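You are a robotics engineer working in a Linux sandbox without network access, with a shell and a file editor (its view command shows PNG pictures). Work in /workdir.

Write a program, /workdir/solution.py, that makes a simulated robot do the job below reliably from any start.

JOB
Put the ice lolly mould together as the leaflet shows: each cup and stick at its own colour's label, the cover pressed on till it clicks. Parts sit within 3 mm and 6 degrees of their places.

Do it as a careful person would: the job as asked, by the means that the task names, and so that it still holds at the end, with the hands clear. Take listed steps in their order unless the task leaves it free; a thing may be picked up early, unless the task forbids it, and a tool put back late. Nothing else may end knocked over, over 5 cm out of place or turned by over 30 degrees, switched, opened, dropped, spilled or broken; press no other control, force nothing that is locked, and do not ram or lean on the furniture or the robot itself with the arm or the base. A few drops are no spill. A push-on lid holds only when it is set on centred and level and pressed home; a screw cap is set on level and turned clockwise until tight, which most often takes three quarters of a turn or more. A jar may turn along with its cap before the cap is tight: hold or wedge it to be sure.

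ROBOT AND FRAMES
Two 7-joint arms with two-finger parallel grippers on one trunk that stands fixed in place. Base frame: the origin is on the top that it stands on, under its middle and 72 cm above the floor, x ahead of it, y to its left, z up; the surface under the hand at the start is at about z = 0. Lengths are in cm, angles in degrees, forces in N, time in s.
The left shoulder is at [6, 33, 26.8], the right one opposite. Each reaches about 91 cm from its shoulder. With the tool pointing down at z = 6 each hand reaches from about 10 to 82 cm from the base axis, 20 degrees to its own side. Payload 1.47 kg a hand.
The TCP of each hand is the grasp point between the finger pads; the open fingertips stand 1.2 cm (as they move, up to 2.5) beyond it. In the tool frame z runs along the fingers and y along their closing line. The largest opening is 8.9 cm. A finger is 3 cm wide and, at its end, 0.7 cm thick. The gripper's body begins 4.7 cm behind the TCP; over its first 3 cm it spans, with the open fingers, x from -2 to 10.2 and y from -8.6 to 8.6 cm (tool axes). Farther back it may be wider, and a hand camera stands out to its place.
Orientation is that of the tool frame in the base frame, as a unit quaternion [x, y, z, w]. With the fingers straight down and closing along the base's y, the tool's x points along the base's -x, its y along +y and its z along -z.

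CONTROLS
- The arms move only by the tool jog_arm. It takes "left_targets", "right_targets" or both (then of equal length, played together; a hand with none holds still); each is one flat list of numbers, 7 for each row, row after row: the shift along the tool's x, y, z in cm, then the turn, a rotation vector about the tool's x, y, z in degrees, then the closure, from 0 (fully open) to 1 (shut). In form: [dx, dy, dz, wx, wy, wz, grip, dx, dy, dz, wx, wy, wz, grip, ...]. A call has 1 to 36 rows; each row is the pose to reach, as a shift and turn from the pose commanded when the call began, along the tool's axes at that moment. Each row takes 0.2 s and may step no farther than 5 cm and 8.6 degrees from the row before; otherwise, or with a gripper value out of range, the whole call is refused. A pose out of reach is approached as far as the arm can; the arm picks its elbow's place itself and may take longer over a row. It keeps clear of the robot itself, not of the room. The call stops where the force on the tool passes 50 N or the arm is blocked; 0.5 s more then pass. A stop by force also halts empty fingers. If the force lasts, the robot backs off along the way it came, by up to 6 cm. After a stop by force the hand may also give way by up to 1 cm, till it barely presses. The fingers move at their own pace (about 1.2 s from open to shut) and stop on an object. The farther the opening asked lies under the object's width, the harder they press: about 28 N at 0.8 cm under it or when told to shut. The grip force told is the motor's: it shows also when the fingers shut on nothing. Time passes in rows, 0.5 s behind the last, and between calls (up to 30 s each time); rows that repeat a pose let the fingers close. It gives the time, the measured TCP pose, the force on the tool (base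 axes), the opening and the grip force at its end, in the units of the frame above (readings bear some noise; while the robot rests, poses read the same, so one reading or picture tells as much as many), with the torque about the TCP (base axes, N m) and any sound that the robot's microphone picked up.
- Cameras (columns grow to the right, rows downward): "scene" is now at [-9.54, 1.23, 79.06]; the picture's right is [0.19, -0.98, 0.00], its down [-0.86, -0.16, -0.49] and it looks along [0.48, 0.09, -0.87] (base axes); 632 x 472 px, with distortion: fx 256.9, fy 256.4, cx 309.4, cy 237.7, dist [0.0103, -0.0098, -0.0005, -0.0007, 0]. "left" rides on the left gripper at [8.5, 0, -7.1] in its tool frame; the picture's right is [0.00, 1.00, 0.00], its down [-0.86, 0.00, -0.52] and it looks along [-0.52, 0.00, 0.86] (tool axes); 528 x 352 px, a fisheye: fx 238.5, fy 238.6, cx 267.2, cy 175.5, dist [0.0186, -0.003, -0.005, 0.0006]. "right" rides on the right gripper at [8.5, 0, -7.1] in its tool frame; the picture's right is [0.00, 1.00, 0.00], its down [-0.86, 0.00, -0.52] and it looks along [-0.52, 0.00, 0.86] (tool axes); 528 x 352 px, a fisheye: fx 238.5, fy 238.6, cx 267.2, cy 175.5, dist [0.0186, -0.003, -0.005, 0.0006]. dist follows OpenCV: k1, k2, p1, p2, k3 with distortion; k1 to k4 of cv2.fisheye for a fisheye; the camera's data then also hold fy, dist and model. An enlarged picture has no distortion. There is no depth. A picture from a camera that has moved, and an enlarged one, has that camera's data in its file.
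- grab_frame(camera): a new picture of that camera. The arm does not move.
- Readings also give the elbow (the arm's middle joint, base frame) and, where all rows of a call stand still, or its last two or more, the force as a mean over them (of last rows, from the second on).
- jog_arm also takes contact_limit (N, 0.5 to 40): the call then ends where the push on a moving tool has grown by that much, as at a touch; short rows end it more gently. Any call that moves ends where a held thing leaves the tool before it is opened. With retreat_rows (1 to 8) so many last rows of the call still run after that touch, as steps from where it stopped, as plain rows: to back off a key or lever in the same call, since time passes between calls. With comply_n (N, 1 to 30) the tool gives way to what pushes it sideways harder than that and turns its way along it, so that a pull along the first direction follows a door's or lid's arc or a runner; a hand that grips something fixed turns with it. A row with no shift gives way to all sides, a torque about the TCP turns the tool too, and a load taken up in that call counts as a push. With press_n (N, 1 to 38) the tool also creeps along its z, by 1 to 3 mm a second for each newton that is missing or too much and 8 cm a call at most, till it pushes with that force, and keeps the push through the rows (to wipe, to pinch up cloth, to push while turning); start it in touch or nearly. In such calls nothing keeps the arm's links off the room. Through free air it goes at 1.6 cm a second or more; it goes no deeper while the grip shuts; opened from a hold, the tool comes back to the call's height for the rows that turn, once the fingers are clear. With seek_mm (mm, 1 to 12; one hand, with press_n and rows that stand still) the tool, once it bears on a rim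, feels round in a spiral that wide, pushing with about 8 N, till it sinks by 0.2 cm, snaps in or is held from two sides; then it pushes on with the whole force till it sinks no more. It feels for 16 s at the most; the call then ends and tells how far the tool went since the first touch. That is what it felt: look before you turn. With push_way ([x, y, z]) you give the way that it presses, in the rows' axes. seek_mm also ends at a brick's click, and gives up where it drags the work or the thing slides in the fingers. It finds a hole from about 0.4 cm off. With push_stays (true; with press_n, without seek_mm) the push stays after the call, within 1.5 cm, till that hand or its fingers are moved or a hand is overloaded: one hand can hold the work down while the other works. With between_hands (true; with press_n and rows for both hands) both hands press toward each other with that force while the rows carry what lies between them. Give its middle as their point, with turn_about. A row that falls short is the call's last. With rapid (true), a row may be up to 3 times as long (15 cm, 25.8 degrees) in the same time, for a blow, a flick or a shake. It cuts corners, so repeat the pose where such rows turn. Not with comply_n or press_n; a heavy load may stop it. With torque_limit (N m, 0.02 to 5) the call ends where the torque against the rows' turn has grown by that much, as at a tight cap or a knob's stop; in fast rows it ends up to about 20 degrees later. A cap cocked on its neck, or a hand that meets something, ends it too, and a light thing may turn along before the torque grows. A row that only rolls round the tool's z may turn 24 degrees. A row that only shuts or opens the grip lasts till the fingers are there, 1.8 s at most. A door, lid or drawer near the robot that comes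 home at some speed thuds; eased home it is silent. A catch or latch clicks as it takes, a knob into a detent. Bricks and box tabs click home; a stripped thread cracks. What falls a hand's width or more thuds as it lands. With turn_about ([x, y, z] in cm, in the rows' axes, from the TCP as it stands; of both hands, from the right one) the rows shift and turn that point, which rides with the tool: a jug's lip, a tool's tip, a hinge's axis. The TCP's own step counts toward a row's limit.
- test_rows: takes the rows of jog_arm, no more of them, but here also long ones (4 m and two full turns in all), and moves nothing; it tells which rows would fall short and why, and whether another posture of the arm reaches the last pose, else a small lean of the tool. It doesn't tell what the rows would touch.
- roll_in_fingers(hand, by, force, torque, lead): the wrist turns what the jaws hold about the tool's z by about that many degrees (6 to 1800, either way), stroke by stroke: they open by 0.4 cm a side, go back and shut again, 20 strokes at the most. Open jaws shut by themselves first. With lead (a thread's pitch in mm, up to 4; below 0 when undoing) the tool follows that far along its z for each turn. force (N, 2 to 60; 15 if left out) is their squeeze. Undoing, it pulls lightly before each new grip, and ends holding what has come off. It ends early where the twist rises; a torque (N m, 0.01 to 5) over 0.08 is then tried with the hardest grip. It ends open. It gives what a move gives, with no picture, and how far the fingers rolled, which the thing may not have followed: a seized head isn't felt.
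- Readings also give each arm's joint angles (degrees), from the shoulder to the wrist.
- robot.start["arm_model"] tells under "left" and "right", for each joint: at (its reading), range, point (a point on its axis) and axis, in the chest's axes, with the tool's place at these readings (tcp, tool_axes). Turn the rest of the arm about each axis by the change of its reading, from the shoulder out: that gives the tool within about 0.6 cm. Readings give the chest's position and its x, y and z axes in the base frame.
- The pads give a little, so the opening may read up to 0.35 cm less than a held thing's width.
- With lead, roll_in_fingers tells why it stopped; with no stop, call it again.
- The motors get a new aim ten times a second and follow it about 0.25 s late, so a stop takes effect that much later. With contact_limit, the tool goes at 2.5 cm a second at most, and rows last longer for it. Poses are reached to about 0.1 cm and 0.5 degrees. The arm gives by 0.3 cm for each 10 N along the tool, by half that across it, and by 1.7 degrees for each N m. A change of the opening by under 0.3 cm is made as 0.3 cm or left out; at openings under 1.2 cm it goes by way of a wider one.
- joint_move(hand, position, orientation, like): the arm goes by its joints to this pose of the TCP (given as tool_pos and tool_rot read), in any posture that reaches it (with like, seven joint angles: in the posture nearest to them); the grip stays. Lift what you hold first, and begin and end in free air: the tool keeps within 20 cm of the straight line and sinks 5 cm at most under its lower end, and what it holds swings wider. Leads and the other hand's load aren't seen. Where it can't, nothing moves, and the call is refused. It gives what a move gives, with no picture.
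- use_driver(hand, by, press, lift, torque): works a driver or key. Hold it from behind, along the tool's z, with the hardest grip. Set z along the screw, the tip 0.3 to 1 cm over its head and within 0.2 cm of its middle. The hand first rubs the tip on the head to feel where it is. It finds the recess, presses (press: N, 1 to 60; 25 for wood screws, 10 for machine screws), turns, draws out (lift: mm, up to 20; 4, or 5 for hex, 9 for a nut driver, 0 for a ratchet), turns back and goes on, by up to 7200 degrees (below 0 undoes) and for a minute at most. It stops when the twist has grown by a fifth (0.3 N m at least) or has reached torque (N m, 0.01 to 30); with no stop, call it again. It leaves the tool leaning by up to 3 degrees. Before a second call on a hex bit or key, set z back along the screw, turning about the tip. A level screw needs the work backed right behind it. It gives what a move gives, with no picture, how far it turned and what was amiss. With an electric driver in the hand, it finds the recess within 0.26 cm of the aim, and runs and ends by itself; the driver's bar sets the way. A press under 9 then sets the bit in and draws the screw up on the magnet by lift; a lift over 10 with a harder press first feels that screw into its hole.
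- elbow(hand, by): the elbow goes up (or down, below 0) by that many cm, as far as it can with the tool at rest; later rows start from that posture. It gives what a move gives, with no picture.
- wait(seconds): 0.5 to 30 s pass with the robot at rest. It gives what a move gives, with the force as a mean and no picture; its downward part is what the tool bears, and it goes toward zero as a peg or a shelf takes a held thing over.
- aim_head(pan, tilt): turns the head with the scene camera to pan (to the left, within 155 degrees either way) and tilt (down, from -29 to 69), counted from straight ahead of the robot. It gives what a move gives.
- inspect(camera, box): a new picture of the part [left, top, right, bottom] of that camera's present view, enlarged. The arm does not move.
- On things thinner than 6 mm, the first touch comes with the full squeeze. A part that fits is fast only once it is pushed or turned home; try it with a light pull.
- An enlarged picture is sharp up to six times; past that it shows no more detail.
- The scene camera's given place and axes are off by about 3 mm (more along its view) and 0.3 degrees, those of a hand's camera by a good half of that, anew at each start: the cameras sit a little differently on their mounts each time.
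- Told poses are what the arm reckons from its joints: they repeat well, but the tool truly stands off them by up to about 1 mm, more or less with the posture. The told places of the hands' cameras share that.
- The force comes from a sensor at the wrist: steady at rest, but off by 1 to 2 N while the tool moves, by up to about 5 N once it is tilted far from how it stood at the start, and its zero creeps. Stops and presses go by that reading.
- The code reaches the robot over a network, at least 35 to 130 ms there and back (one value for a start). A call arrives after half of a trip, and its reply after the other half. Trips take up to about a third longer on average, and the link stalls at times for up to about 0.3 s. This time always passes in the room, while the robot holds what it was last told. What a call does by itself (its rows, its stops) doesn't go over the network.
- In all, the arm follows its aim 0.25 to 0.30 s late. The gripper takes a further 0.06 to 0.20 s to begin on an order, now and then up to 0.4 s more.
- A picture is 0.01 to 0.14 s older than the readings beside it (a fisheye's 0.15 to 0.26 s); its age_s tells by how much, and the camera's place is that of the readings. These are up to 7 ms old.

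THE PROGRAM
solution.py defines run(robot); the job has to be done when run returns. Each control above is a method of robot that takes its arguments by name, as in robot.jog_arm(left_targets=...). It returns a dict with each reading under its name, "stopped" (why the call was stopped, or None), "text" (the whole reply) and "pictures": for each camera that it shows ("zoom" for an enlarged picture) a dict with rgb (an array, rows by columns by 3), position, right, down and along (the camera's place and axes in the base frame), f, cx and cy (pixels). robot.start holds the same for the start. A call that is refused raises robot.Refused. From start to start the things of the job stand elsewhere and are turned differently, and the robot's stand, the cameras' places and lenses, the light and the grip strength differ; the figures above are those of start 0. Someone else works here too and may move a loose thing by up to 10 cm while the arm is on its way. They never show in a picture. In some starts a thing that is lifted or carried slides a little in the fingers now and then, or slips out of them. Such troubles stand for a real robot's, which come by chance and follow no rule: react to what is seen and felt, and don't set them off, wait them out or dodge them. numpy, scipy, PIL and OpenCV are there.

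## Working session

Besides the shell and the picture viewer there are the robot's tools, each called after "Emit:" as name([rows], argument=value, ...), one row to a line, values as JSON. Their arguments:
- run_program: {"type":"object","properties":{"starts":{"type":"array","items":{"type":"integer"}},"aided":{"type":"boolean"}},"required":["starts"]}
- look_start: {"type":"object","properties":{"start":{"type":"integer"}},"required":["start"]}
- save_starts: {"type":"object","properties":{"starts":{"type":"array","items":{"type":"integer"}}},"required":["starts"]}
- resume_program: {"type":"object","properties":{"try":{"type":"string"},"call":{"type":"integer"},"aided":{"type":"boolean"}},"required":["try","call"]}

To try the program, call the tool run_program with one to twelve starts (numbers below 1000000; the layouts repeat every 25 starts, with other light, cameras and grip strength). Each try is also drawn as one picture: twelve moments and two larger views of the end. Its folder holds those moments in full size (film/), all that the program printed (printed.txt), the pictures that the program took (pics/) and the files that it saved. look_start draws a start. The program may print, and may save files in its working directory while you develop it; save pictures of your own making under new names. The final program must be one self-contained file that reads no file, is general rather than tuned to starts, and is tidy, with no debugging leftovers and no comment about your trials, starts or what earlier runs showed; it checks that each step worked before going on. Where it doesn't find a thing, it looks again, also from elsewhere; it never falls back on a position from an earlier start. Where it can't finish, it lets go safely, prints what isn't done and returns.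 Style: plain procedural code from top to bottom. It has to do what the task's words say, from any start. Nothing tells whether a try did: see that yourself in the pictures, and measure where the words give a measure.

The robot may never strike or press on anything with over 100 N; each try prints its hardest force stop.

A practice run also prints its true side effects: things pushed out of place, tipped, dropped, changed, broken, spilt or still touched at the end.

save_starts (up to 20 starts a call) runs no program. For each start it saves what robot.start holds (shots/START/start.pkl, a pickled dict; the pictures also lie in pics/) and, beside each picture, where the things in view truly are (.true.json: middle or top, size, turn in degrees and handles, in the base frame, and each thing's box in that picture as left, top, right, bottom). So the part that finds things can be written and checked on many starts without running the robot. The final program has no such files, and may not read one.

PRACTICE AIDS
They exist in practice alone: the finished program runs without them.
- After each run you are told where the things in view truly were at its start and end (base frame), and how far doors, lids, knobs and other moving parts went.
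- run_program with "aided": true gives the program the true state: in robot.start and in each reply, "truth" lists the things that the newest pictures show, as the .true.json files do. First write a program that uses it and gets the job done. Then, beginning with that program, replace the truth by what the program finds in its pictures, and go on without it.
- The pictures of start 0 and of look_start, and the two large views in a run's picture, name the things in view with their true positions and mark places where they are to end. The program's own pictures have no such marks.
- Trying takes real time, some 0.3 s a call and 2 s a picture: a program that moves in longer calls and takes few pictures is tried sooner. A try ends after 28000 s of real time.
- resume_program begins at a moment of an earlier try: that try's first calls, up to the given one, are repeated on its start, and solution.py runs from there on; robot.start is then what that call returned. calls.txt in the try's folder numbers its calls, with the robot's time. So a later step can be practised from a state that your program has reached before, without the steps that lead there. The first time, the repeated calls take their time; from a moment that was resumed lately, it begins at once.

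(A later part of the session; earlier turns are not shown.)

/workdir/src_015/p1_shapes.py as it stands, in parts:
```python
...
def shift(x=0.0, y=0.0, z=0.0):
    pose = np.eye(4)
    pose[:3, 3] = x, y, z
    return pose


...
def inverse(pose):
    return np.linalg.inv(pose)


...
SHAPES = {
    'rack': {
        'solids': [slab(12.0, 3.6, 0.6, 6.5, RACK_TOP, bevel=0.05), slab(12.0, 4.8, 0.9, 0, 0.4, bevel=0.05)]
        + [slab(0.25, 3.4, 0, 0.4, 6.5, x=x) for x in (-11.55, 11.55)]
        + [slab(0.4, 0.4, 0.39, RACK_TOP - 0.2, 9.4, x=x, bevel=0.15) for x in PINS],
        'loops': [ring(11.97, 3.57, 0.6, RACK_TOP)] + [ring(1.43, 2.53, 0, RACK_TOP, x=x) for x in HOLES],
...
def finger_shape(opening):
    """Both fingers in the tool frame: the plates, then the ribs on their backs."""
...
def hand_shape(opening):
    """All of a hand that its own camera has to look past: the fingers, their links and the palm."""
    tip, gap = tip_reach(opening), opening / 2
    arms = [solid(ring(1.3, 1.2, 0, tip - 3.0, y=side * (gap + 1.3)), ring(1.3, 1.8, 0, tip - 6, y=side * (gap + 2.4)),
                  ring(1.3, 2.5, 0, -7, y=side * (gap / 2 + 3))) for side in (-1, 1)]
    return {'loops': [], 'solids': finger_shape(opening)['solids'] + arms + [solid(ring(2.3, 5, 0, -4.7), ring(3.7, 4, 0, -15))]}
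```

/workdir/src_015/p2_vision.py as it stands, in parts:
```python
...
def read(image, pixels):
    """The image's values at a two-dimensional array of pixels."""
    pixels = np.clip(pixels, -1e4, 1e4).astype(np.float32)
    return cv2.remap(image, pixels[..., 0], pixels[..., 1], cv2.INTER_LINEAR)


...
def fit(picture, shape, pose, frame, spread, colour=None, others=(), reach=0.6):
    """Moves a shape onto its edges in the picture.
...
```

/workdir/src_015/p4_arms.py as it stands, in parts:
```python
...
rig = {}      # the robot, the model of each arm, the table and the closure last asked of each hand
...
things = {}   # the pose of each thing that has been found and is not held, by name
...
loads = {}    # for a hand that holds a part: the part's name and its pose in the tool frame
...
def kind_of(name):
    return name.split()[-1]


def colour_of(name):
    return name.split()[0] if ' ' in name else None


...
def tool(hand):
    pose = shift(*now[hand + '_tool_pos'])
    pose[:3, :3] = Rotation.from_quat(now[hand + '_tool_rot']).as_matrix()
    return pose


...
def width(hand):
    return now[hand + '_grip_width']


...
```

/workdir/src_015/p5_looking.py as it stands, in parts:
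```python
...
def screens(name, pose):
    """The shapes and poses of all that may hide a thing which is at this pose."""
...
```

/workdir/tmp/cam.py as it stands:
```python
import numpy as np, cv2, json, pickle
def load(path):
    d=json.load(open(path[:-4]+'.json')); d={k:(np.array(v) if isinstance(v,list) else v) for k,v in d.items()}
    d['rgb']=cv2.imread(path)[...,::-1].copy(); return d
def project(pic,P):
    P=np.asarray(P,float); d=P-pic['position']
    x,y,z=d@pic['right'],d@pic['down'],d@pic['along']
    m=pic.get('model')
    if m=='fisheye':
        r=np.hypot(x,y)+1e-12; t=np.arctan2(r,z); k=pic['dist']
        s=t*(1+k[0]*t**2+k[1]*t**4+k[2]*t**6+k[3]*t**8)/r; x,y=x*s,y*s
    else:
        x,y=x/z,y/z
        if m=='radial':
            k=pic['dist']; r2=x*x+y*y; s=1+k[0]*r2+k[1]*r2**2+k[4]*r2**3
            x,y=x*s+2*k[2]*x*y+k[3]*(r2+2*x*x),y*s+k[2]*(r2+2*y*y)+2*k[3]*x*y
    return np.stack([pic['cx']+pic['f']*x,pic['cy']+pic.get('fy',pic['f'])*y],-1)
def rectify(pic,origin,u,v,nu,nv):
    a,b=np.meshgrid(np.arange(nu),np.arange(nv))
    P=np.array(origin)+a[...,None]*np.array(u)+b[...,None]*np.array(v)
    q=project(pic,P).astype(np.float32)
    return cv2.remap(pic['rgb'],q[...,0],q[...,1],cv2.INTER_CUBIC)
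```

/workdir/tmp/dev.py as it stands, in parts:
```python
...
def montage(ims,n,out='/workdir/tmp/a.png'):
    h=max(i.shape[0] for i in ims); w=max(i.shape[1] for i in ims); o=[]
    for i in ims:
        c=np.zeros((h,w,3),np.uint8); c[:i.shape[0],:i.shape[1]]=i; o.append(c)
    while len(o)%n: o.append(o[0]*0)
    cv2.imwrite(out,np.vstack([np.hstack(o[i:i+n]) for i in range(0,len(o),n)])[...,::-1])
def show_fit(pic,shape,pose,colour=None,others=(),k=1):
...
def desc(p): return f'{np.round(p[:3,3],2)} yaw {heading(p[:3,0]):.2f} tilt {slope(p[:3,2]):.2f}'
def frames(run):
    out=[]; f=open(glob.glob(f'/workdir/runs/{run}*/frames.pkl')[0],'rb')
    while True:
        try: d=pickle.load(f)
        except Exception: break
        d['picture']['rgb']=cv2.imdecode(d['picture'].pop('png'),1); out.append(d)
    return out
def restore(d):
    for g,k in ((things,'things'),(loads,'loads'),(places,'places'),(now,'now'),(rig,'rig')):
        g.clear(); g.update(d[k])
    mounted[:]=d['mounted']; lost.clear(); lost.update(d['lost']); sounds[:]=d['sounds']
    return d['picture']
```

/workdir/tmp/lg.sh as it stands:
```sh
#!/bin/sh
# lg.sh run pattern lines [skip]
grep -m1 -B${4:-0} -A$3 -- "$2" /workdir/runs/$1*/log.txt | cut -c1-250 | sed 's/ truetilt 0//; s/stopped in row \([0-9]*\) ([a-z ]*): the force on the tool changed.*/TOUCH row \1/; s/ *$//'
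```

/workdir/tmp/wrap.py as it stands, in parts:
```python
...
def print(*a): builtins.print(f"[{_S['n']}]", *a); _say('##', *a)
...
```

```bash
cd /workdir && cat > tmp/t1.py <<'E'
exec(open('/workdir/tmp/dev.py').read())
F=frames('015_start7'); ims=[]
for k in (38,40,43,46):
    d=F[k-1]; p=restore(d)
    if k==38: ims.append(show_fit(p,SHAPES['cover'],tool('left')@loads['left'][1],None,[],1))
    else: ims.append(show_fit(p,SHAPES['rack'],things['rack'],None,screens('rack',things['rack']),1))
    print([ (t['name'],t['centre'],t['yaw'],t['tilt']) for t in d['now']['truth'] if 'stick' not in t['name']])
montage(ims,2)
E
python tmp/t1.py; grep -A45 "picture #54" runs/015_start7*/log.txt | grep -v "joint_move\|locate [a-z]* stick\|stand" | cut -c1-200
```

```text
[('ice lolly rack', [36.6, 16.1, 4.7], 89.0, 0), ('orange lolly cup', [36.5, 9.2, 4.6], -91.0, 0), ('green lolly cup', [36.6, 13.8, 4.6], 89.0, 0), ('purple lolly cup', [36.5, 18.4, 4.6], -91.0, 0), ('yellow lolly cup', [36.6, 23.0, 4.6], 90.0, 0), ('lolly mould cover', [27.8, 16.3, 15.5], 90.0, 0), ('wooden drying stand', [38.2, -10.9, 2.9], -59.0, 0), ('leaflet', [61.9, 18.6, 13.3], -90.0, 0)]
[('ice lolly rack', [36.6, 16.1, 4.7], 89.0, 0), ('orange lolly cup', [36.5, 9.2, 4.6], -91.0, 0), ('green lolly cup', [36.6, 13.8, 4.6], 89.0, 0), ('purple lolly cup', [36.5, 18.4, 4.6], -91.0, 0), ('yellow lolly cup', [36.6, 23.0, 4.6], 90.0, 0), ('lolly mould cover', [27.7, 16.3, 15.5], 90.0, 0), ('wooden drying stand', [38.2, -10.9, 2.9], -59.0, 0), ('leaflet', [61.9, 18.6, 13.3], -90.0, 0)]
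[('ice lolly rack', [36.4, 16.1, 4.7], 89.0, 0), ('orange lolly cup', [36.4, 9.1, 4.6], -91.0, 0), ('green lolly cup', [36.5, 13.8, 4.6], 89.0, 0), ('purple lolly cup', [36.5, 18.4, 4.6], -91.0, 0), ('yellow lolly cup', [36.5, 23.0, 4.6], 89.0, 0), ('lolly mould cover', [27.6, 16.3, 15.5], 89.0, 0), ('wooden drying stand', [38.2, -10.9, 2.9], -59.0, 0), ('leaflet', [61.9, 18.6, 13.3], -90.0, 0)]
[('ice lolly rack', [36.4, 16.1, 4.7], 89.0, 0), ('orange lolly cup', [36.4, 9.1, 4.6], -91.0, 0), ('green lolly cup', [36.5, 13.8, 4.6], 89.0, 0), ('purple lolly cup', [36.5, 18.4, 4.6], -91.0, 0), ('yellow lolly cup', [36.5, 23.0, 4.6], 89.0, 0), ('lolly mould cover', [45.2, 15.5, 15.4], 89.0, 0), ('leaflet', [61.9, 18.6, 13.3], -90.0, 0), ('wooden drying stand', [38.2, -10.9, 2.9], -59.0, 0)]
148 picture #54 scene zoom f 735
      locate rack (36.49 15.82 0.01 yaw -90.4 tilt 0.0) share 0.89 err -0.01 -0.08 0.01 ang 0.6 truetilt 0 1.1s
--- put_in left
--- check_grip left
150 picture #55 left zoom f 219
      fit None (27.52 15.93 14.52 yaw -90.6 tilt 0.3) share 0.93 step [-0.03  0.05  0.  ] [ 0.   0.2 -0.1] err 0.22 0.03 0.12 ang 0.5 truetilt 0
151 picture #56 left wide f 238
      locate rack (36.73 15.94 0.01 yaw -90.4 tilt 0.0) share 0.92 err 0.23 0.04 0.01 ang 0.6 truetilt 0 0.3s
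152 picture #57 left zoom f 190
      refit rack (36.74 15.90 0.03 yaw -90.7 tilt 0.1) share 0.93 moved 0.04 0.3 err 0.24 0.00 0.03 ang 0.3 truetilt 0
153 t239 jog_arm left (36.58 15.24 17.71 yaw -90.8 tilt 159.2) w 5.61 F [0.0, -0.6, -1.1] q [40, -8, 0, 134, -17, 69, -43]   
154 t241 jog_arm left (36.50 15.23 13.75 yaw -90.8 tilt 159.1) w 5.61 F [0.0, -0.9, -1.4] q [39, -5, 0, 138, -18, 62, -40] guarded  
155 t243 jog_arm left (36.61 15.20 12.36 yaw -90.8 tilt 159.2) w 5.61 F [0.0, -0.7, -1.7] q [39, -3, 0, 138, -19, 60, -40] guarded stopped in row 7 (left hand): the force on the tool changed by as muc
## Trying again: the cover stopped 2.2 cm short of its place.
156 t244 jog_arm left (36.58 15.23 17.70 yaw -90.8 tilt 159.2) w 5.61 F [0.0, -0.5, -1.4] q [39, -8, 1, 134, -17, 69, -43]   
--- mount cover
--- put_in left
--- check_grip left
158 picture #58 left zoom f 218
      fit None (27.72 15.99 14.42 yaw -90.7 tilt 0.2) share 0.93 step [ 0.04  0.01 -0.03] [ 0.1 -0.3  0.1] err 0.22 -0.01 0.02 ang 0.3 truetilt 0
159 picture #59 left wide f 238
      locate rack (36.42 15.66 0.06 yaw -88.2 tilt 0.1) share 0.74 err -0.08 -0.24 0.06 ang 2.8 truetilt 0 1.9s
160 picture #60 left zoom f 188
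      refit rack (36.67 15.80 0.05 yaw -90.5 tilt 0.1) share 0.77 moved 0.29 2.3 err 0.17 -0.10 0.05 ang 0.5 truetilt 0
161 t249 jog_arm left (36.49 15.16 17.73 yaw -91.0 tilt 159.3) w 5.61 F [-0.2, -0.6, -1.4] q [44, -9, -4, 134, -18, 69, -42]   
162 t251 jog_arm left (36.43 15.14 13.78 yaw -91.0 tilt 159.3) w 5.61 F [0.2, -0.5, -1.8] q [44, -5, -4, 138, -18, 62, -40] guarded  
163 t253 jog_arm left (36.53 15.11 12.15 yaw -91.0 tilt 159.3) w 5.61 F [-0.1, -0.4, -1.7] q [44, -3, -4, 138, -19, 59, -40] guarded stopped in row 8 (left hand): the force on the tool changed by as m
## Trying again: the cover stopped 1.9 cm short of its place.
164 t254 jog_arm left (36.43 15.18 17.78 yaw -91.0 tilt 159.3) w 5.61 F [0.2, -0.6, -1.7] q [44, -9, -4, 134, -17, 69, -42]   
--- mount cover
--- put_in left
--- check_grip left
166 picture #61 left zoom f 218
      fit None (27.65 15.88 14.52 yaw -90.7 tilt 0.1) share 0.96 step [-0.01  0.01  0.05] [-0.  -0.4 -0. ] err 0.25 -0.02 0.02 ang 0.3 truetilt 0
167 picture #62 left wide f 238
      locate rack (36.73 15.54 0.09 yaw -90.4 tilt 0.1) share 0.89 err 0.23 -0.16 0.09 ang 0.6 truetilt 0 0.8s
168 picture #63 left zoom f 188
      refit rack (36.77 15.75 0.07 yaw -90.3 tilt 0.1) share 0.71 moved 0.22 0.2 err 0.27 0.05 0.07 ang 0.7 truetilt 0
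```

View /workdir/tmp/a.png

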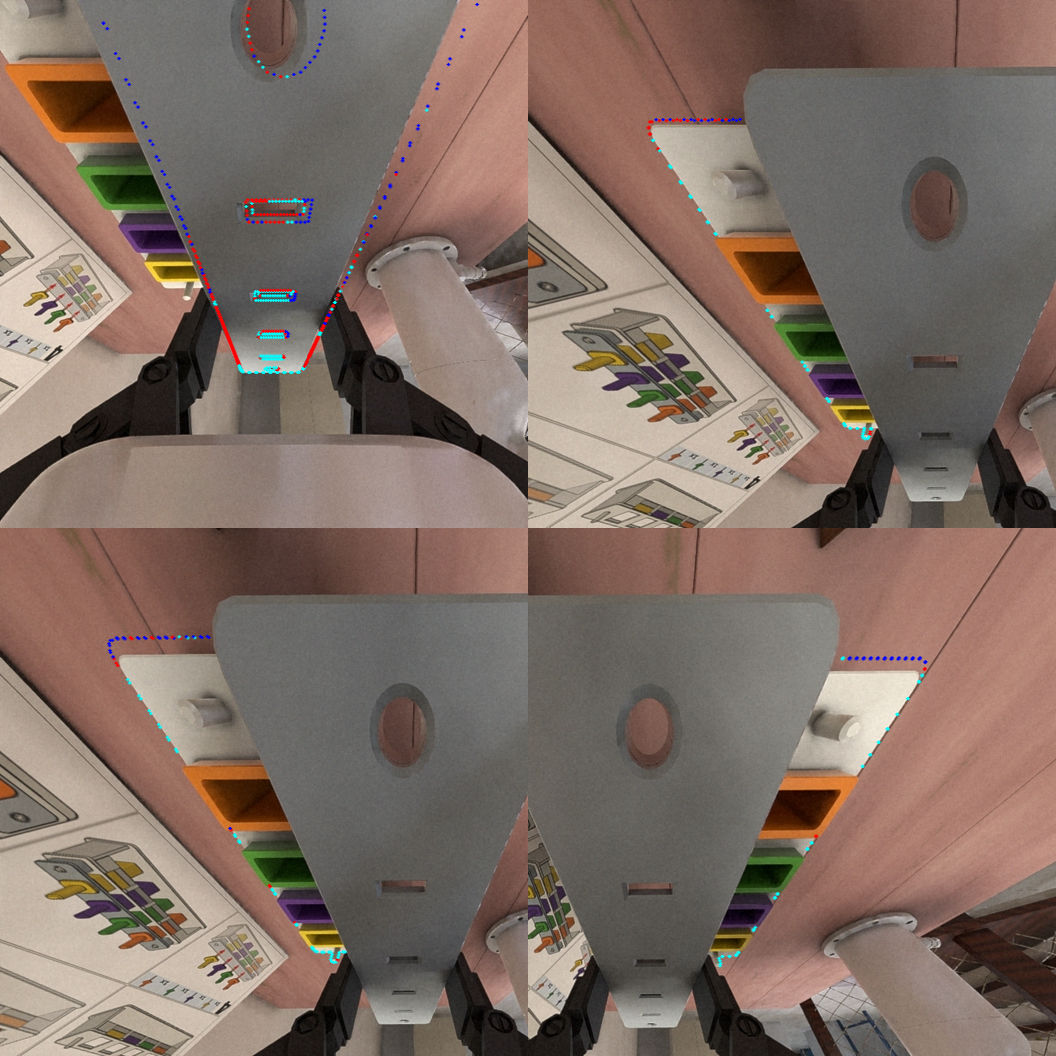

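```bash
cd /workdir && f() { grep -v "joint_move\|locate [a-z]* \(stick\|cup\)\|stand" | cut -c1-190; }; tmp/lg.sh 015_start6 "yellow stick stopped" 16 14 | f; echo; tmp/lg.sh 015_start6 "does not sit" 10 18 | f; echo;  tmp/lg.sh 015_start11 "cup stopped" 16 14 | f; echo; tmp/lg.sh 015_start10 "rack is not" 1 5 | cut -c1-190
```

```text
133 t228 jog_arm right (7.83 -10.58 23.17 yaw -49.3 tilt 179.9) w 0.99 F [-0.4, 0.3, -0.4] q [93, -53, -6, 157, -5, 76, 140]
--- put_in right
--- check_grip right
135 picture #37 right zoom f 636
      fit yellow (20.80 -14.21 14.92 yaw 42.8 tilt 9.3) share 0.78 step [-0.26  0.77  0.43] [ 9.4 -0.1 -0.1] err -0.35 -0.12 0.47 ang 9.3
136 picture #38 right wide f 238
      locate rack (28.06 -8.42 0.08 yaw -137.2 tilt 0.1) share 0.90 err -0.34 -0.22 0.08 ang 0.2 0.7s
137 t232 jog_arm right (22.84 -12.45 22.79 yaw -47.1 tilt 170.8) w 0.99 F [-0.8, -0.1, 0.0] q [82, -43, -20, 150, -22, 76, 121]
138 t234 jog_arm right (22.81 -12.49 18.27 yaw -47.2 tilt 170.8) w 0.99 F [-0.9, -0.1, -0.2] q [81, -40, -22, 156, -24, 68, 122] guarded
139 picture #39 right zoom f 458
      refit rack (28.08 -8.38 -0.02 yaw -137.3 tilt 0.2) share 0.85 moved 0.11 0.1 err -0.32 -0.18 -0.02 ang 0.3
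140 t236 jog_arm right (22.81 -12.47 18.30 yaw -47.1 tilt 170.8) w 0.99 F [-0.9, 0.0, 0.1] q [81, -40, -22, 156, -24, 68, 122]
141 t237 jog_arm right (22.84 -12.44 17.54 yaw -47.2 tilt 170.8) w 0.99 F [-0.7, -0.5, 0.8] q [81, -40, -22, 157, -24, 66, 123] guarded TOUCH row 5
## Trying again: the yellow stick stopped 5.4 cm short of its place.
142 t238 jog_arm right (22.85 -12.51 22.72 yaw -47.0 tilt 170.8) w 0.99 F [-0.7, 0.0, -0.1] q [82, -43, -20, 150, -22, 76, 121]
--- mount yellow stick
--- put_in right
--- check_grip right
144 picture #40 right zoom f 621
      fit yellow (22.01 -15.09 13.87 yaw 42.5 tilt 8.3) share 0.90 step [-0.01 -0.79 -0.66] [-8.5  0.2 -0.3] err -0.14 -0.19 0.02 ang 12.1 truetilt 9
145 picture #41 right wide f 238
      locate rack (28.14 -8.38 0.02 yaw -137.1 tilt 0.0) share 0.89 err -0.26 -0.18 0.02 ang 0.1 0.7s
146 t242 jog_arm right (23.25 -12.89 23.61 yaw -46.8 tilt 179.2) w 0.99 F [-0.4, -0.2, 0.0] q [62, -44, -10, 152, -8, 72, 104]
147 t244 jog_arm right (23.24 -12.86 19.03 yaw -46.8 tilt 179.2) w 0.99 F [-0.4, 0.0, -0.1] q [61, -41, -10, 158, -8, 63, 104] guarded
148 picture #42 right zoom f 470
      refit rack (28.14 -8.31 0.03 yaw -137.3 tilt 0.1) share 0.86 moved 0.07 0.1 err -0.26 -0.11 0.03 ang 0.3
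149 t246 jog_arm right (23.24 -12.85 19.06 yaw -46.8 tilt 179.2) w 0.99 F [-0.4, 0.0, -0.1] q [61, -41, -10, 158, -8, 63, 104]
150 t251 jog_arm right (23.25 -12.79 12.85 yaw -46.8 tilt 179.2) w 0.99 F [-0.4, -0.2, 1.1] q [61, -35, -12, 165, -10, 50, 104] guarded TOUCH row 22
151 t252 jog_arm right (23.25 -12.79 12.85 yaw -46.8 tilt 179.2) w 2.99 F [-0.2, 0.0, 0.2] q [61, -35, -12, 165, -10, 50, 104]

--- check_grip left
213 picture #58 left zoom f 640
      fit orange (21.51 -14.50 14.60 yaw 42.7 tilt 0.5) share 0.97 step [-0.18 -0.13  0.06] [ 0.   0.2 -0.3] err -0.25 -0.00 -0.00 ang 0.6
214 picture #59 left wide f 238
      locate rack (28.12 -8.19 -0.05 yaw -136.9 tilt 0.0) share 0.86 err -0.28 0.11 -0.05 ang 0.1 0.9s
215 t358 jog_arm left (33.20 -3.37 23.11 yaw -46.8 tilt 179.7) w 0.99 F [0.0, -0.3, -0.1] q [37, -3, 16, 120, 1, 63, 6]
216 t360 jog_arm left (33.20 -3.35 18.61 yaw -46.8 tilt 179.7) w 0.99 F [-0.1, -0.2, -0.2] q [37, 0, 17, 125, 0, 56, 7] guarded
217 picture #60 left zoom f 460
      refit rack (28.15 -8.19 -0.05 yaw -137.0 tilt 0.0) share 0.89 moved 0.04 0.1 err -0.25 0.11 -0.05 ang 0.0
218 t361 jog_arm left (33.20 -3.34 18.63 yaw -46.8 tilt 179.7) w 0.99 F [-0.1, -0.2, -0.3] q [37, 0, 17, 125, 0, 56, 7]
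219 t366 jog_arm left (33.21 -3.38 12.35 yaw -46.8 tilt 179.7) w 0.99 F [-0.1, -0.1, 0.7] q [37, 6, 17, 129, -3, 45, 8] guarded TOUCH row 22
220 t368 jog_arm left (33.21 -3.38 12.35 yaw -46.8 tilt 179.7) w 2.99 F [0.0, -0.2, 0.1] q [37, 6, 17, 129, -3, 45, 8]
221 t369 jog_arm left (33.18 -3.29 17.00 yaw -46.8 tilt 179.7) w 2.99 F [0.0, -0.1, -0.1] q [36, 1, 17, 126, -1, 53, 7]
222 picture #61 left zoom f 293
--- check_place orange stick
      refit rack (28.29 -8.39 0.01 yaw -136.9 tilt 0.0) share 0.70 moved 0.25 0.1 err -0.11 -0.09 0.01 ang 0.1
      fit orange (33.09 -3.48 3.52 yaw -135.8 tilt 0.3) share 1.00 step [ 0.04 -0.31 -0.24] [ 0.2 -0.3  1.2] err -0.31 0.14 -0.28 ang 1.3
## Trying again: the orange stick does not sit in its place.
--- mount orange stick
226 picture #62 left zoom f 390
--- check_place orange stick
      refit rack (28.23 -8.34 0.10 yaw -137.3 tilt 0.0) share 0.76 moved 0.12 0.3 err -0.17 -0.04 0.10 ang 0.3
      fit orange (33.06 -3.46 3.74 yaw -136.5 tilt 0.6) share 1.00 step [ 0.04 -0.3  -0.11] [-0.6 -0.2  0.7] err -0.30 0.11 -0.06 ang 0.8

87 t142 jog_arm left (26.04 33.10 23.46 yaw -31.6 tilt 159.9) w 5.49 F [-0.2, -0.4, -0.3] q [-5, -40, 11, 148, -2, 89, -28]
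--- put_in left
--- check_grip left
89 picture #27 left zoom f 720
      fit orange (34.03 10.23 14.28 yaw 123.1 tilt 2.9) share 0.77 step [ 0.4   0.19 -0.22] [-0.1 -2.7  0. ] err -0.26 0.15 -0.23 ang 2.9
90 picture #28 left wide f 238
      locate rack (42.01 14.71 0.14 yaw -57.0 tilt 0.1) share 0.87 err -0.09 0.01 0.14 ang 0.1 0.5s
91 t147 jog_arm left (46.15 8.57 23.76 yaw -57.1 tilt 162.4) w 5.49 F [0.1, -0.2, -0.3] q [22, 13, 14, 97, -9, 86, -19]
92 t150 jog_arm left (46.18 8.60 18.27 yaw -57.1 tilt 162.4) w 5.49 F [0.2, -0.2, -0.2] q [22, 16, 14, 103, -10, 78, -17] guarded
93 picture #29 left zoom f 446
      refit rack (42.03 14.65 0.21 yaw -56.8 tilt 0.1) share 0.80 moved 0.10 0.2 err -0.07 -0.05 0.21 ang 0.3
94 t151 jog_arm left (46.21 8.48 18.27 yaw -57.1 tilt 162.4) w 5.49 F [-0.1, -0.1, -0.2] q [22, 16, 14, 103, -10, 78, -17]
95 t154 jog_arm left (46.26 8.52 15.99 yaw -57.1 tilt 162.4) w 5.49 F [-0.2, 0.0, 0.4] q [22, 17, 14, 105, -11, 75, -17] guarded TOUCH row 10
## Trying again: the orange cup stopped 5.9 cm short of its place.
96 t155 jog_arm left (46.13 8.57 23.77 yaw -57.1 tilt 162.4) w 5.49 F [0.0, 0.0, -0.1] q [22, 13, 14, 97, -9, 86, -19]
--- mount orange cup
--- put_in left
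--- check_grip left
98 picture #30 left zoom f 733
      fit orange (49.52 19.55 14.57 yaw 123.5 tilt 0.1) share 0.79 step [ 0.   -0.02 -0.  ] [-0.1  0.   0.1] err -0.28 0.26 -0.23 ang 2.9 truetilt 3
99 picture #31 left wide f 238
      locate rack (42.12 14.75 0.16 yaw -57.0 tilt 0.1) share 0.96 err 0.02 0.05 0.16 ang 0.1 0.5s
100 t159 jog_arm left (46.24 8.52 23.80 yaw -57.1 tilt 162.7) w 5.49 F [0.0, -0.3, -0.5] q [22, 13, 15, 97, -10, 86, -19]
101 t162 jog_arm left (46.28 8.60 18.24 yaw -57.1 tilt 162.7) w 5.49 F [0.2, 0.0, -0.5] q [21, 16, 14, 104, -10, 78, -18] guarded
102 picture #32 left zoom f 442
      refit rack (42.00 14.77 0.10 yaw -56.9 tilt 0.2) share 0.75 moved 0.14 0.1 err -0.10 0.07 0.10 ang 0.2
103 t163 jog_arm left (46.16 8.56 18.22 yaw -57.2 tilt 162.7) w 5.49 F [0.2, -0.2, -0.2] q [22, 16, 14, 104, -10, 78, -17]
104 t169 jog_arm left (46.16 8.63 10.08 yaw -57.1 tilt 162.6) w 5.49 F [0.2, -0.4, -0.1] q [24, 21, 11, 110, -11, 66, -16] guarded
105 t170 jog_arm left (46.16 8.63 10.07 yaw -57.1 tilt 162.7) w 7.44 F [0.0, -0.1, 0.2] q [24, 21, 11, 110, -11, 66, -16]

      locate green stick (40.12 -8.48 0.61 yaw 114.4 tilt 0.0) share 0.00 err 0.32 -0.58 0.01 ang 1.6 0.4s
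      locate orange stick (44.65 -17.68 0.59 yaw 115.1 tilt 0.0) share 0.00 err 0.55 -0.78 -0.01 ang 0.9 0.3s
--- find_places
10 picture #4 scene zoom f 1603
      locate rack (42.71 20.34 0.03 yaw -92.2 tilt 0.1) share 0.55 err 0.51 -0.26 0.03 ang 0.3 3.0s
## Trying again: the rack is not where it was.
--- survey rack
```

```bash
cd /workdir && cat > tmp/t1.py <<'E'
exec(open('/workdir/tmp/dev.py').read())
ims=[]
for run,k in (('015_start6',37),('015_start11',27)):
    d=frames(run)[k-1]; p=restore(d); hand=d['camera']; name,held=loads[hand]; sh=SHAPES[kind_of(name)]; oth=[(hand_shape(width(hand)), tool(hand))]
    pads=tool(hand)@shift(z=1.5)
    ims.append(show_fit(p,sh,tool(hand)@held,colour_of(name),oth,1))
    for spread in ([0.5, 0.1, 0.5, 0.5, 10, 1.5],[0.15, 0.1, 0.15, 0.3, .3, 1]):
        pose,share=fit(p,sh,tool(hand)@held,pads,spread,colour_of(name),oth,.5)
        print(desc(pose),share); ims.append(show_fit(p,sh,pose,colour_of(name),oth,1))
montage(ims,3)
E
python tmp/t1.py
```

```text
[ 20.8  -14.21  14.92] yaw 42.77 tilt 9.27 0.7777777777777778
[ 21.36 -14.79  14.46] yaw 42.44 tilt 0.14 0.8921568627450981
[34.03 10.23 14.28] yaw 123.15 tilt 2.89 0.7727272727272727
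[34.2  10.03 14.31] yaw 123.18 tilt 0.36 0.6460674157303371
```

View /workdir/tmp/a.png

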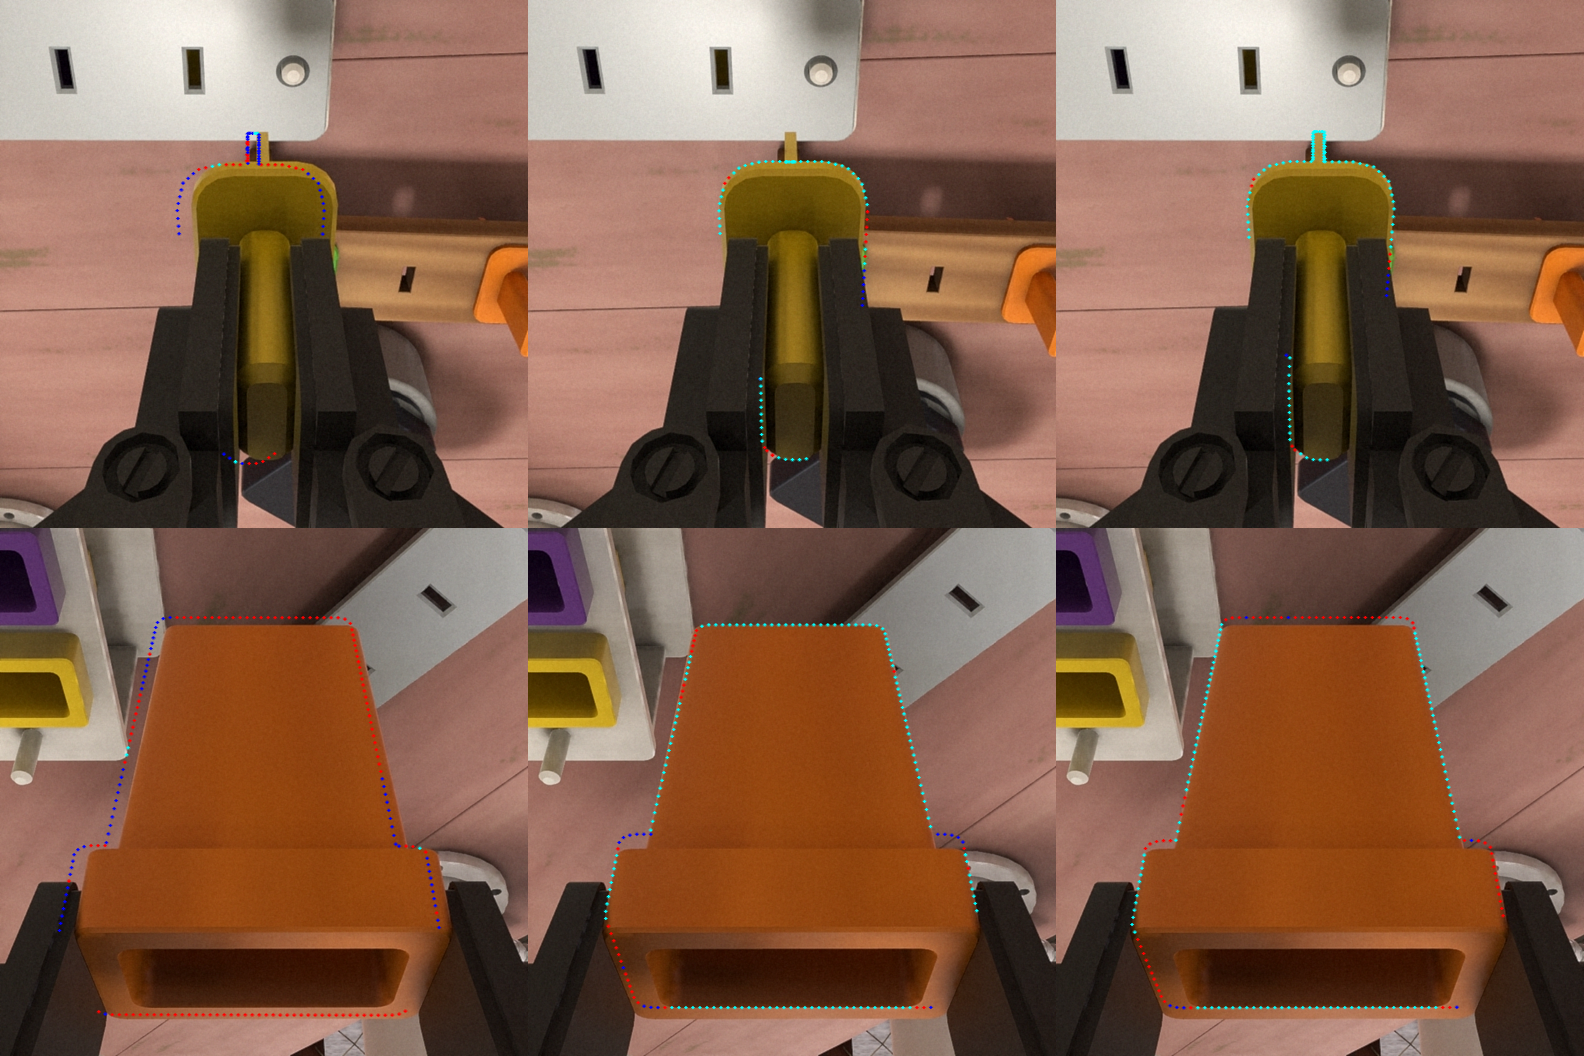

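```bash
cd /workdir && cat > tmp/t1.py <<'E'
exec(open('/workdir/tmp/dev.py').read())
np.set_printoptions(precision=2,suppress=True,linewidth=200)
import re
def grip_frames(run):
    F=frames(run); L=open(glob.glob(f'/workdir/runs/{run}/log.txt')[0]).read()
    return [F[int(k)-1] for k in re.findall(r'check_grip \w+\n\d+ picture #(\d+)',L)]
if __name__=='__main__':
  for s in (2,3,5,6,7,8,9,10,11,12,13,14):
    rows={}
    for d in grip_frames(f'015_start{s}'):
        p=restore(d); hand=d['camera']; name,held=loads[hand]; sh=SHAPES[kind_of(name)]; oth=[(hand_shape(width(hand)), tool(hand))]
        pads=tool(hand)@shift(z=1.5)
        pose,share=fit(p,sh,tool(hand)@held,pads,[0.15, 0.3, 0.15, 0.3, .3, 1],colour_of(name),oth,.5)
        dy=(inverse(tool(hand))@pose@inverse(held)@shift(z=1.5))[:3,3]-[0,0,1.5]
        f,fs=fit(p,finger_shape(width(hand)),tool(hand),tool(hand),[.3,.3,.3,.02,.02,.02],'dark',[(sh,pose)],.5)
        rows.setdefault(hand,[]).append(f"{kind_of(name)[:2]} {dy[1]:.2f}/{(inverse(tool(hand))@f)[1,3]:.2f}")
    for h in rows: print(s,h,rig[h]['offset'],' | '.join(rows[h]))
E
python tmp/t1.py; cp tmp/t1.py tmp/gripframes.py
```

```text
2 left [0.06 0.06 0.02] cu 0.14/0.14 | cu 0.12/0.12 | cu 0.09/0.10 | co 0.17/0.15 | st 0.08/0.09 | st 0.08/0.09 | st 0.11/0.12
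2 right [ 0.08 -0.12 -0.26] cu 0.01/0.00 | st 0.25/0.26
3 left [-0.2   0.22  0.02] cu -0.07/-0.05 | cu -0.18/-0.18 | cu -0.17/-0.18 | st -0.10/-0.11 | st -0.16/-0.16 | st -0.14/-0.15 | st -0.13/-0.14
3 right [-0.01  0.21 -0.03] cu -0.18/-0.18 | co -0.14/-0.14
5 left [ 0.14 -0.07 -0.16] cu 0.10/0.08 | cu 0.08/0.07 | cu 0.10/0.11
5 right [-0.09 -0.25  0.08] cu 0.17/0.18 | co 0.01/-0.00 | st 0.18/0.19 | st 0.20/0.19 | st 0.14/0.15 | st 0.14/0.14
6 left [ 0.01 -0.03  0.14] cu 0.11/0.12 | cu 0.11/0.11 | cu 0.10/0.10 | cu 0.09/0.09 | st -0.03/-0.03 | st 0.12/0.13 | st 0.16/0.18
6 right [ 0.23 -0.01 -0.12] co 0.14/0.15 | st 0.26/0.29 | st -0.02/0.27
7 left [ 0.05  0.14 -0.09] cu -0.03/-0.03 | cu -0.01/0.00 | cu -0.17/-0.16 | cu -0.16/-0.15 | co -0.21/-0.18 | co -0.00/-0.18 | co 0.01/-0.17 | co -0.01/-0.18 | co 0.04/-0.14 | co -0.05/-0.19 | co -0.01/-0.19 | co -0.01/-0.20 | st 0.01/0.01
7 right [ 0.13  0.16 -0.02] st -0.01/-0.01 | st -0.24/-0.26 | st -0.24/-0.26
8 left [-0.06 -0.05  0.05] cu 0.09/0.07 | cu 0.03/0.03 | cu 0.08/0.09 | cu 0.04/0.04 | st -0.05/-0.04 | st -0.04/-0.04 | st 0.17/0.15
8 right [-0.22 -0.16  0.06] co 0.17/0.17 | st 0.01/0.02
9 left [-0.01  0.12 -0.03] cu -0.16/-0.16 | cu -0.20/-0.16 | cu -0.16/-0.16 | cu -0.03/-0.02 | co 0.01/0.00
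9 right [ 0.12  0.11 -0.19] st -0.18/-0.20 | st -0.20/-0.20 | st -0.23/-0.24 | st -0.23/-0.21
10 left [-0.16  0.05  0.32] cu -0.06/-0.05 | cu -0.04/-0.05 | cu -0.12/-0.10 | cu -0.13/-0.11 | co -0.03/-0.02 | st 0.00/0.00 | st -0.05/-0.05 | st 0.01/0.00 | st -0.14/-0.13
11 left [ 0.15 -0.05 -0.26] cu -0.01/-0.01 | cu 0.18/0.19 | cu 0.20/0.21 | cu 0.19/0.21 | cu -0.01/0.19 | co 0.21/0.22 | st 0.13/0.15 | st 0.13/0.15 | st 0.16/0.19 | st 0.16/0.19
12 left [-0.14  0.01 -0.14] cu 0.20/0.18 | cu 0.16/0.17 | cu 0.17/0.17 | cu 0.14/0.16 | co 0.04/0.05 | st 0.16/0.17
12 right [-0.09 -0.01  0.09] st 0.01/-0.01 | st 0.05/0.05 | st 0.00/-0.00
13 left [ 0.21 -0.04  0.3 ] cu -0.11/-0.11 | cu -0.05/-0.05 | co -0.05/-0.05 | st -0.12/-0.13 | st -0.10/-0.11 | st -0.11/-0.12
13 right [-0.09  0.33  0.1 ] cu 0.19/0.09 | cu 0.04/0.05 | st -0.03/-0.01
14 left [ 0.11 -0.28 -0.18] cu 0.02/0.02 | cu 0.05/0.06 | cu 0.05/0.05 | cu 0.02/0.02 | co 0.04/0.03
14 right [ 0.05 -0.06  0.12] st 0.03/0.02 | st 0.05/0.04 | st 0.03/0.02 | st -0.01/-0.01
```

```bash
cd /workdir && cat > tmp/t2.py <<'E'
import re,glob,sys
import numpy as np
for f in sorted(glob.glob(f'/workdir/runs/{sys.argv[1]}_start*/log.txt')):
    L=open(f).read().splitlines()
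    for i,l in enumerate(L):
        if 'check_grip' in l:
            for k in (2,3,4):
                m=re.search(r'fit (\w+) .*share (\S+) step \[(.*?)\] \[(.*?)\] (.*)',L[i+k]) if L[i+k].strip().startswith('fit') else None
                if not m: break
                st=np.array(m[3].split(),float); r=np.array(m[4].split(),float)
                if np.abs(st).max()>.33 or np.abs(r).max()>1.5 or float(m[2])<.75: print(f[14:25],L[i+1][:30],m[1],m[2],st,r,m[5])
E
python tmp/t2.py 015; python tmp/t2.py 012; grep -h -B3 "slipped" runs/015*/log.txt | grep -v picture | cut -c1-175
```

```text
015_start11 89 picture #27 left zoom f 720 orange 0.77 [ 0.4   0.19 -0.22] [-0.1 -2.7  0. ] err -0.26 0.15 -0.23 ang 2.9 truetilt 0
015_start11 185 picture #49 left zoom f 64 purple 0.93 [-0.12  0.22 -0.46] [-0.  -0.1 -0.4] err -0.03 -0.03 0.03 ang 0.4 truetilt 0
015_start13 73 picture #18 right zoom f 73 purple 0.97 [ 0.73  0.12 -0.7 ] [ 0.2 -6.1  0.1] err -0.07 0.19 -0.09 ang 0.1 truetilt 6
015_start2/ 45 picture #13 right zoom f 73 purple 1.00 [ 0.35  0.03 -0.01] [ 0.2 -0.5  0.2] err 0.01 -0.25 -0.11 ang 0.8 truetilt 0
015_start3/ 66 picture #21 left zoom f 739 green 0.96 [ 0.21 -0.18 -0.23] [-0.1 -2.5 -0.1] err 0.14 0.19 -0.16 ang 0.6 truetilt 2
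015_start3/ 236 picture #62 left zoom f 63 green 0.89 [ 0.14  0.07 -0.49] [0.3 0.  0.5] err 0.04 0.16 -0.09 ang 0.7 truetilt 0
015_start5/ 105 picture #25 left zoom f 73 green 0.89 [-0.52 -0.03 -0.11] [ 0.3  4.7 -0.2] err -0.00 -0.26 -0.03 ang 0.9 truetilt 4
015_start5/ 199 picture #49 right zoom f 6 yellow 0.86 [-0.19 -0.   -0.38] [ 0.3  0.2 -1. ] err 0.17 -0.15 0.04 ang 1.1 truetilt 0
015_start6/ 84 picture #25 left zoom f 737 orange 0.99 [-0.07  0.09 -0.41] [0.  0.3 0.1] err -0.05 0.11 -0.14 ang 0.8 truetilt 1
015_start6/ 135 picture #37 right zoom f 6 yellow 0.78 [-0.26  0.77  0.43] [ 9.4 -0.1 -0.1] err -0.35 -0.12 0.47 ang 9.3 truetilt 0
015_start6/ 144 picture #40 right zoom f 6 yellow 0.90 [-0.01 -0.79 -0.66] [-8.5  0.2 -0.3] err -0.14 -0.19 0.02 ang 12.1 truetilt 9
015_start7/ 59 picture #20 left zoom f 734 purple 0.99 [ 0.17  0.01 -0.38] [0.  0.6 0.4] err 0.03 0.08 0.05 ang 0.6 truetilt 0
015_start8/ 44 picture #13 left zoom f 738 purple 0.99 [-0.03  0.02 -0.34] [-0.1 -0.5 -0.1] err -0.04 0.02 -0.08 ang 0.7 truetilt 0
015_start9/ 45 picture #13 left zoom f 734 purple 1.00 [-0.04 -0.15 -0.72] [ 0.   1.2 -0.2] err 0.13 0.16 -0.10 ang 1.0 truetilt 2
012_start3/ 46 picture #15 left zoom f 739 purple 0.70 [ 0.3  -0.19  0.  ] [ 0.2 -0.8 -0.2] err 0.14 0.09 -0.09 ang 1.0 truetilt 0
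012_start4/ 152 picture #43 left zoom f 63 purple 0.72 [ 0.05  0.17 -0.27] [-0.1 -0.3 -0.4] err -0.34 0.00 -0.36 ang 0.7 truetilt 0
012_start5/ 82 picture #19 left zoom f 737 purple 0.86 [-0.39 -0.06 -0.59] [0.1 2.6 0. ] err 0.02 -0.30 -0.08 ang 0.5 truetilt 2
012_start5/ 169 picture #44 left zoom f 22 None 0.90 [-0.02  0.09 -0.26] [ 0.  -2.2  0. ] err 0.02 -0.17 -0.03 ang 4.4 truetilt 2
012_start6/ 72 picture #18 left zoom f 737 yellow 0.94 [ 0.16  0.07 -0.65] [-0.   0.5  0.2] err -0.19 -0.16 -0.06 ang 0.7 truetilt 0
012_start6/ 135 picture #36 left zoom f 73 orange 0.82 [-0.34  0.04 -0.16] [0.1 3.4 0.3] err -0.26 -0.15 -0.08 ang 0.6 truetilt 3
--- put_in left
86 t147 joint_move left (43.51 34.23 23.19 yaw -20.2 tilt 179.8) w 5.47 F [0.4, 0.2, 0.1] q [3, -18, -4, 135, -2, 63, -21] dq 0  
87 t148 joint_move left (40.09 19.23 23.20 yaw -60.9 tilt 179.3) w 4.51 F [-2.3, -6.1, 0.5] q [23, -20, 0, 136, -1, 64, -38] dq 12 stopped (left hand): the held thing left the
## Trying again: the orange cup has slipped out of the fingers.
--
38 t67 jog_arm left (46.92 28.52 8.58 yaw -70.9 tilt 179.7) w 7.45 F [-0.1, 0.1, 0.2] q [7, 3, -1, 140, 0, 38, -65] guarded  
39 t69 jog_arm left (46.89 28.52 8.55 yaw -70.9 tilt 179.7) w 5.47 F [-0.2, 0.0, 0.2] q [7, 3, -1, 140, 0, 37, -65]   
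40 t71 jog_arm left (46.90 28.55 20.03 yaw -70.9 tilt 180.0) w 4.45 F [-0.1, 0.0, -0.1] q [7, -9, -1, 132, 0, 58, -65]  stopped in row 7 (left hand): the held thing left the t
## Trying again: the purple cup has slipped out of the fingers.
--
20 t34 jog_arm left (42.72 51.63 8.63 yaw -46.9 tilt 179.6) w 7.49 F [0.3, -0.2, 0.1] q [-21, 3, -6, 140, 0, 37, -74] guarded  
21 t36 jog_arm left (42.72 51.63 8.62 yaw -46.9 tilt 179.6) w 5.48 F [0.1, -0.2, 0.1] q [-21, 3, -6, 140, 0, 37, -74]   
22 t38 jog_arm left (42.71 51.64 23.25 yaw -46.9 tilt 179.6) w 4.49 F [0.0, 0.0, -0.1] q [-21, -11, -6, 128, -2, 63, -72]  stopped in row 8 (left hand): the held thing left th
## Trying again: the yellow cup has slipped out of the fingers.
--
--- hand_over left
--- set_down left
186 t307 joint_move left (24.54 -10.56 18.89 yaw 179.7 tilt 165.9) w 0.0 F [0.0, 0.5, 0.3] q [59, -5, 6, 133, 10, 39, -123] dq 4 stopped (left hand): the held thing left the t
## Trying again: the green stick has slipped out of the fingers.
--
61 t106 jog_arm left (41.89 17.01 8.54 yaw -102.9 tilt 179.6) w 7.45 F [-0.2, -0.1, 0.2] q [27, 0, -3, 144, 0, 37, -79] guarded  
62 t107 jog_arm left (41.91 17.01 8.58 yaw -103.0 tilt 179.8) w 5.47 F [-0.3, -0.2, 0.0] q [27, 0, -3, 144, 0, 36, -78]   
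63 t109 jog_arm left (41.92 17.00 16.75 yaw -102.9 tilt 179.8) w 4.45 F [-0.7, -0.5, -0.5] q [27, -10, -3, 139, -1, 52, -78]  stopped in row 5 (left hand): the held thing left
## Trying again: the green cup has slipped out of the fingers.
```

```bash
cd /workdir && for s in 2 5 9 11; do echo == $s; grep -B4 -A5 "was refused" runs/015_start$s/log.txt | grep -v "^--- mount\|^--$" | cut -c1-140 | sed 's/F \[[^]]*\] //' | head -24; done
```

```text
== 2
178 t295 jog_arm right (33.11 -7.42 3.15 yaw -79.8 tilt 179.7) w 3.27 q [40, 5, 4, 149, -1, 25, 124] guarded  
179 t296 jog_arm right (33.11 -7.42 3.15 yaw -79.7 tilt 179.7) w 1.29 q [40, 5, 4, 149, -1, 25, 124]   
180 t299 jog_arm right (33.08 -7.37 17.78 yaw -79.7 tilt 179.7) w 1.29 q [42, -15, 1, 141, 0, 54, 123]   
--- hand_over right
## Trying again: joint_move was refused: it found no way there; nothing moved.
--- hand_over right
## Trying again: joint_move was refused: it found no way there; nothing moved.
--- hand_over right
## Trying again: joint_move was refused: it found no way there; nothing moved.
--- hand_over right
184 t309 joint_move right (26.87 -5.14 18.70 yaw 24.0 tilt 138.4) w 1.29 q [47, -11, -16, 140, 38, 71, -5] dq 2  
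185 t313 joint_move right (31.71 -0.09 29.68 yaw 114.9 tilt 97.6) w 1.29 q [46, -6, -29, 139, 76, 89, -134] dq 1  
186 t314 jog_arm left (35.68 43.74 61.13 yaw 60.5 tilt 179.9) w 3.0 q [11, 0, -31, 45, 0, 135, 41]   
== 5
54 t96 jog_arm left (51.80 28.00 3.73 yaw 168.4 tilt 159.9) w 5.25 q [125, -25, -129, 140, -73, 13, -131] guarded  
55 t98 jog_arm left (51.80 27.98 3.73 yaw 168.5 tilt 159.8) w 3.27 q [125, -25, -129, 140, -73, 13, -131]   
56 t100 jog_arm left (51.77 27.98 18.62 yaw 168.5 tilt 159.9) w 3.27 q [77, -29, -70, 140, -44, 37, -154]   
--- hand_over left
## Trying again: joint_move was refused: it found no way there; nothing moved.
--- hand_over left
58 t104 joint_move left (41.49 15.84 18.04 yaw -102.5 tilt 147.5) w 3.27 q [77, -28, -64, 144, 10, 45, -93] dq 1  
59 t106 joint_move left (35.42 4.05 25.81 yaw -10.6 tilt 109.1) w 3.27 q [77, -27, -58, 148, 64, 55, -32] dq 1  
60 t109 joint_move left (38.47 -0.77 36.21 yaw -95.2 tilt 75.8) w 3.27 q [78, -27, -53, 152, 117, 63, 30] dq 1  
61 t110 jog_arm right (23.74 -32.99 73.96 yaw 146.2 tilt 149.9) w 7.47 q [8, -16, 0, 31, -6, 135, -148]   
62 t112 joint_move right (28.18 -15.25 69.69 yaw -175.4 tilt 157.2) w 7.47 q [5, -12, 22, 43, 5, 125, -154] dq 2  
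## Trying again: joint_move was refused: it found no way there; nothing moved.
--- hand_over left
64 t114 joint_move right (23.84 -33.08 73.98 yaw 146.1 tilt 150.0) w 7.47 q [-2, -15, 0, 30, 2, 135, -151] dq 2  
65 t116 joint_move left (33.40 2.10 37.94 yaw -90.0 tilt 74.7) w 3.27 q [46, -22, -31, 154, 101, 86, 40] dq 1  
66 t117 joint_move left (27.05 5.89 35.24 yaw -142.6 tilt 76.1) w 3.27 q [13, -16, -9, 157, 86, 108, 50] dq 0  
== 9
193 t325 jog_arm left (24.39 -37.95 3.18 yaw -110.6 tilt 165.0) w 1.29 q [70, 59, 6, 64, 6, 46, -42]   
194 t327 jog_arm left (24.39 -37.99 17.73 yaw -110.6 tilt 165.0) w 1.29 q [69, 50, 7, 56, 4, 63, -39]   
--- hand_over left
195 t331 joint_move left (50.72 18.76 62.35 yaw -24.2 tilt 156.4) w 1.29 q [39, 16, -19, 32, -12, 115, -7] dq 3  
## Trying again: joint_move was refused: it found no way there; nothing moved.
--- hand_over left
197 t335 joint_move left (48.22 12.56 40.23 yaw -1.6 tilt 154.9) w 1.29 q [27, 19, -14, 64, 21, 117, 19] dq 3  
198 t336 joint_move left (42.02 8.63 31.08 yaw 41.3 tilt 105.8) w 1.29 q [19, 22, -16, 97, 56, 120, 44] dq 0  
199 t337 jog_arm right (37.13 -38.43 61.06 yaw -36.5 tilt 179.8) w 2.99 q [10, 0, -20, 46, 0, 134, 27]   
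== 11
--- pick_up purple stick
155 t248 joint_move left (47.64 28.37 41.22 yaw 49.2 tilt 169.8) w 3.0 q [10, -18, -3, 108, -1, 80, 56] dq 0  
156 t250 joint_move left (40.39 37.42 62.89 yaw 64.8 tilt 160.0) w 3.0 q [-4, -16, -2, 69, -1, 108, 57] dq 1  
157 t251 joint_move left (22.73 39.12 74.04 yaw 80.4 tilt 150.1) w 3.0 q [-19, -13, 0, 27, -1, 136, 57] dq 3  
## Trying again: joint_move was refused: it found no way there; nothing moved.
--- pick_up purple stick
159 t255 joint_move right (16.95 -22.40 68.10 yaw 169.6 tilt 169.6) w 8.88 q [7, -13, 24, 31, 0, 151, -139] dq 3  
160 t257 joint_move right (7.49 -20.56 64.68 yaw -171.7 tilt 165.8) w 8.88 q [12, -10, 46, 32, 4, 167, -129] dq 7  
161 t258 joint_move right (30.35 -9.66 54.70 yaw 149.5 tilt 165.7) w 8.88 q [3, 0, 34, 60, 11, 132, -108] dq 24  
```

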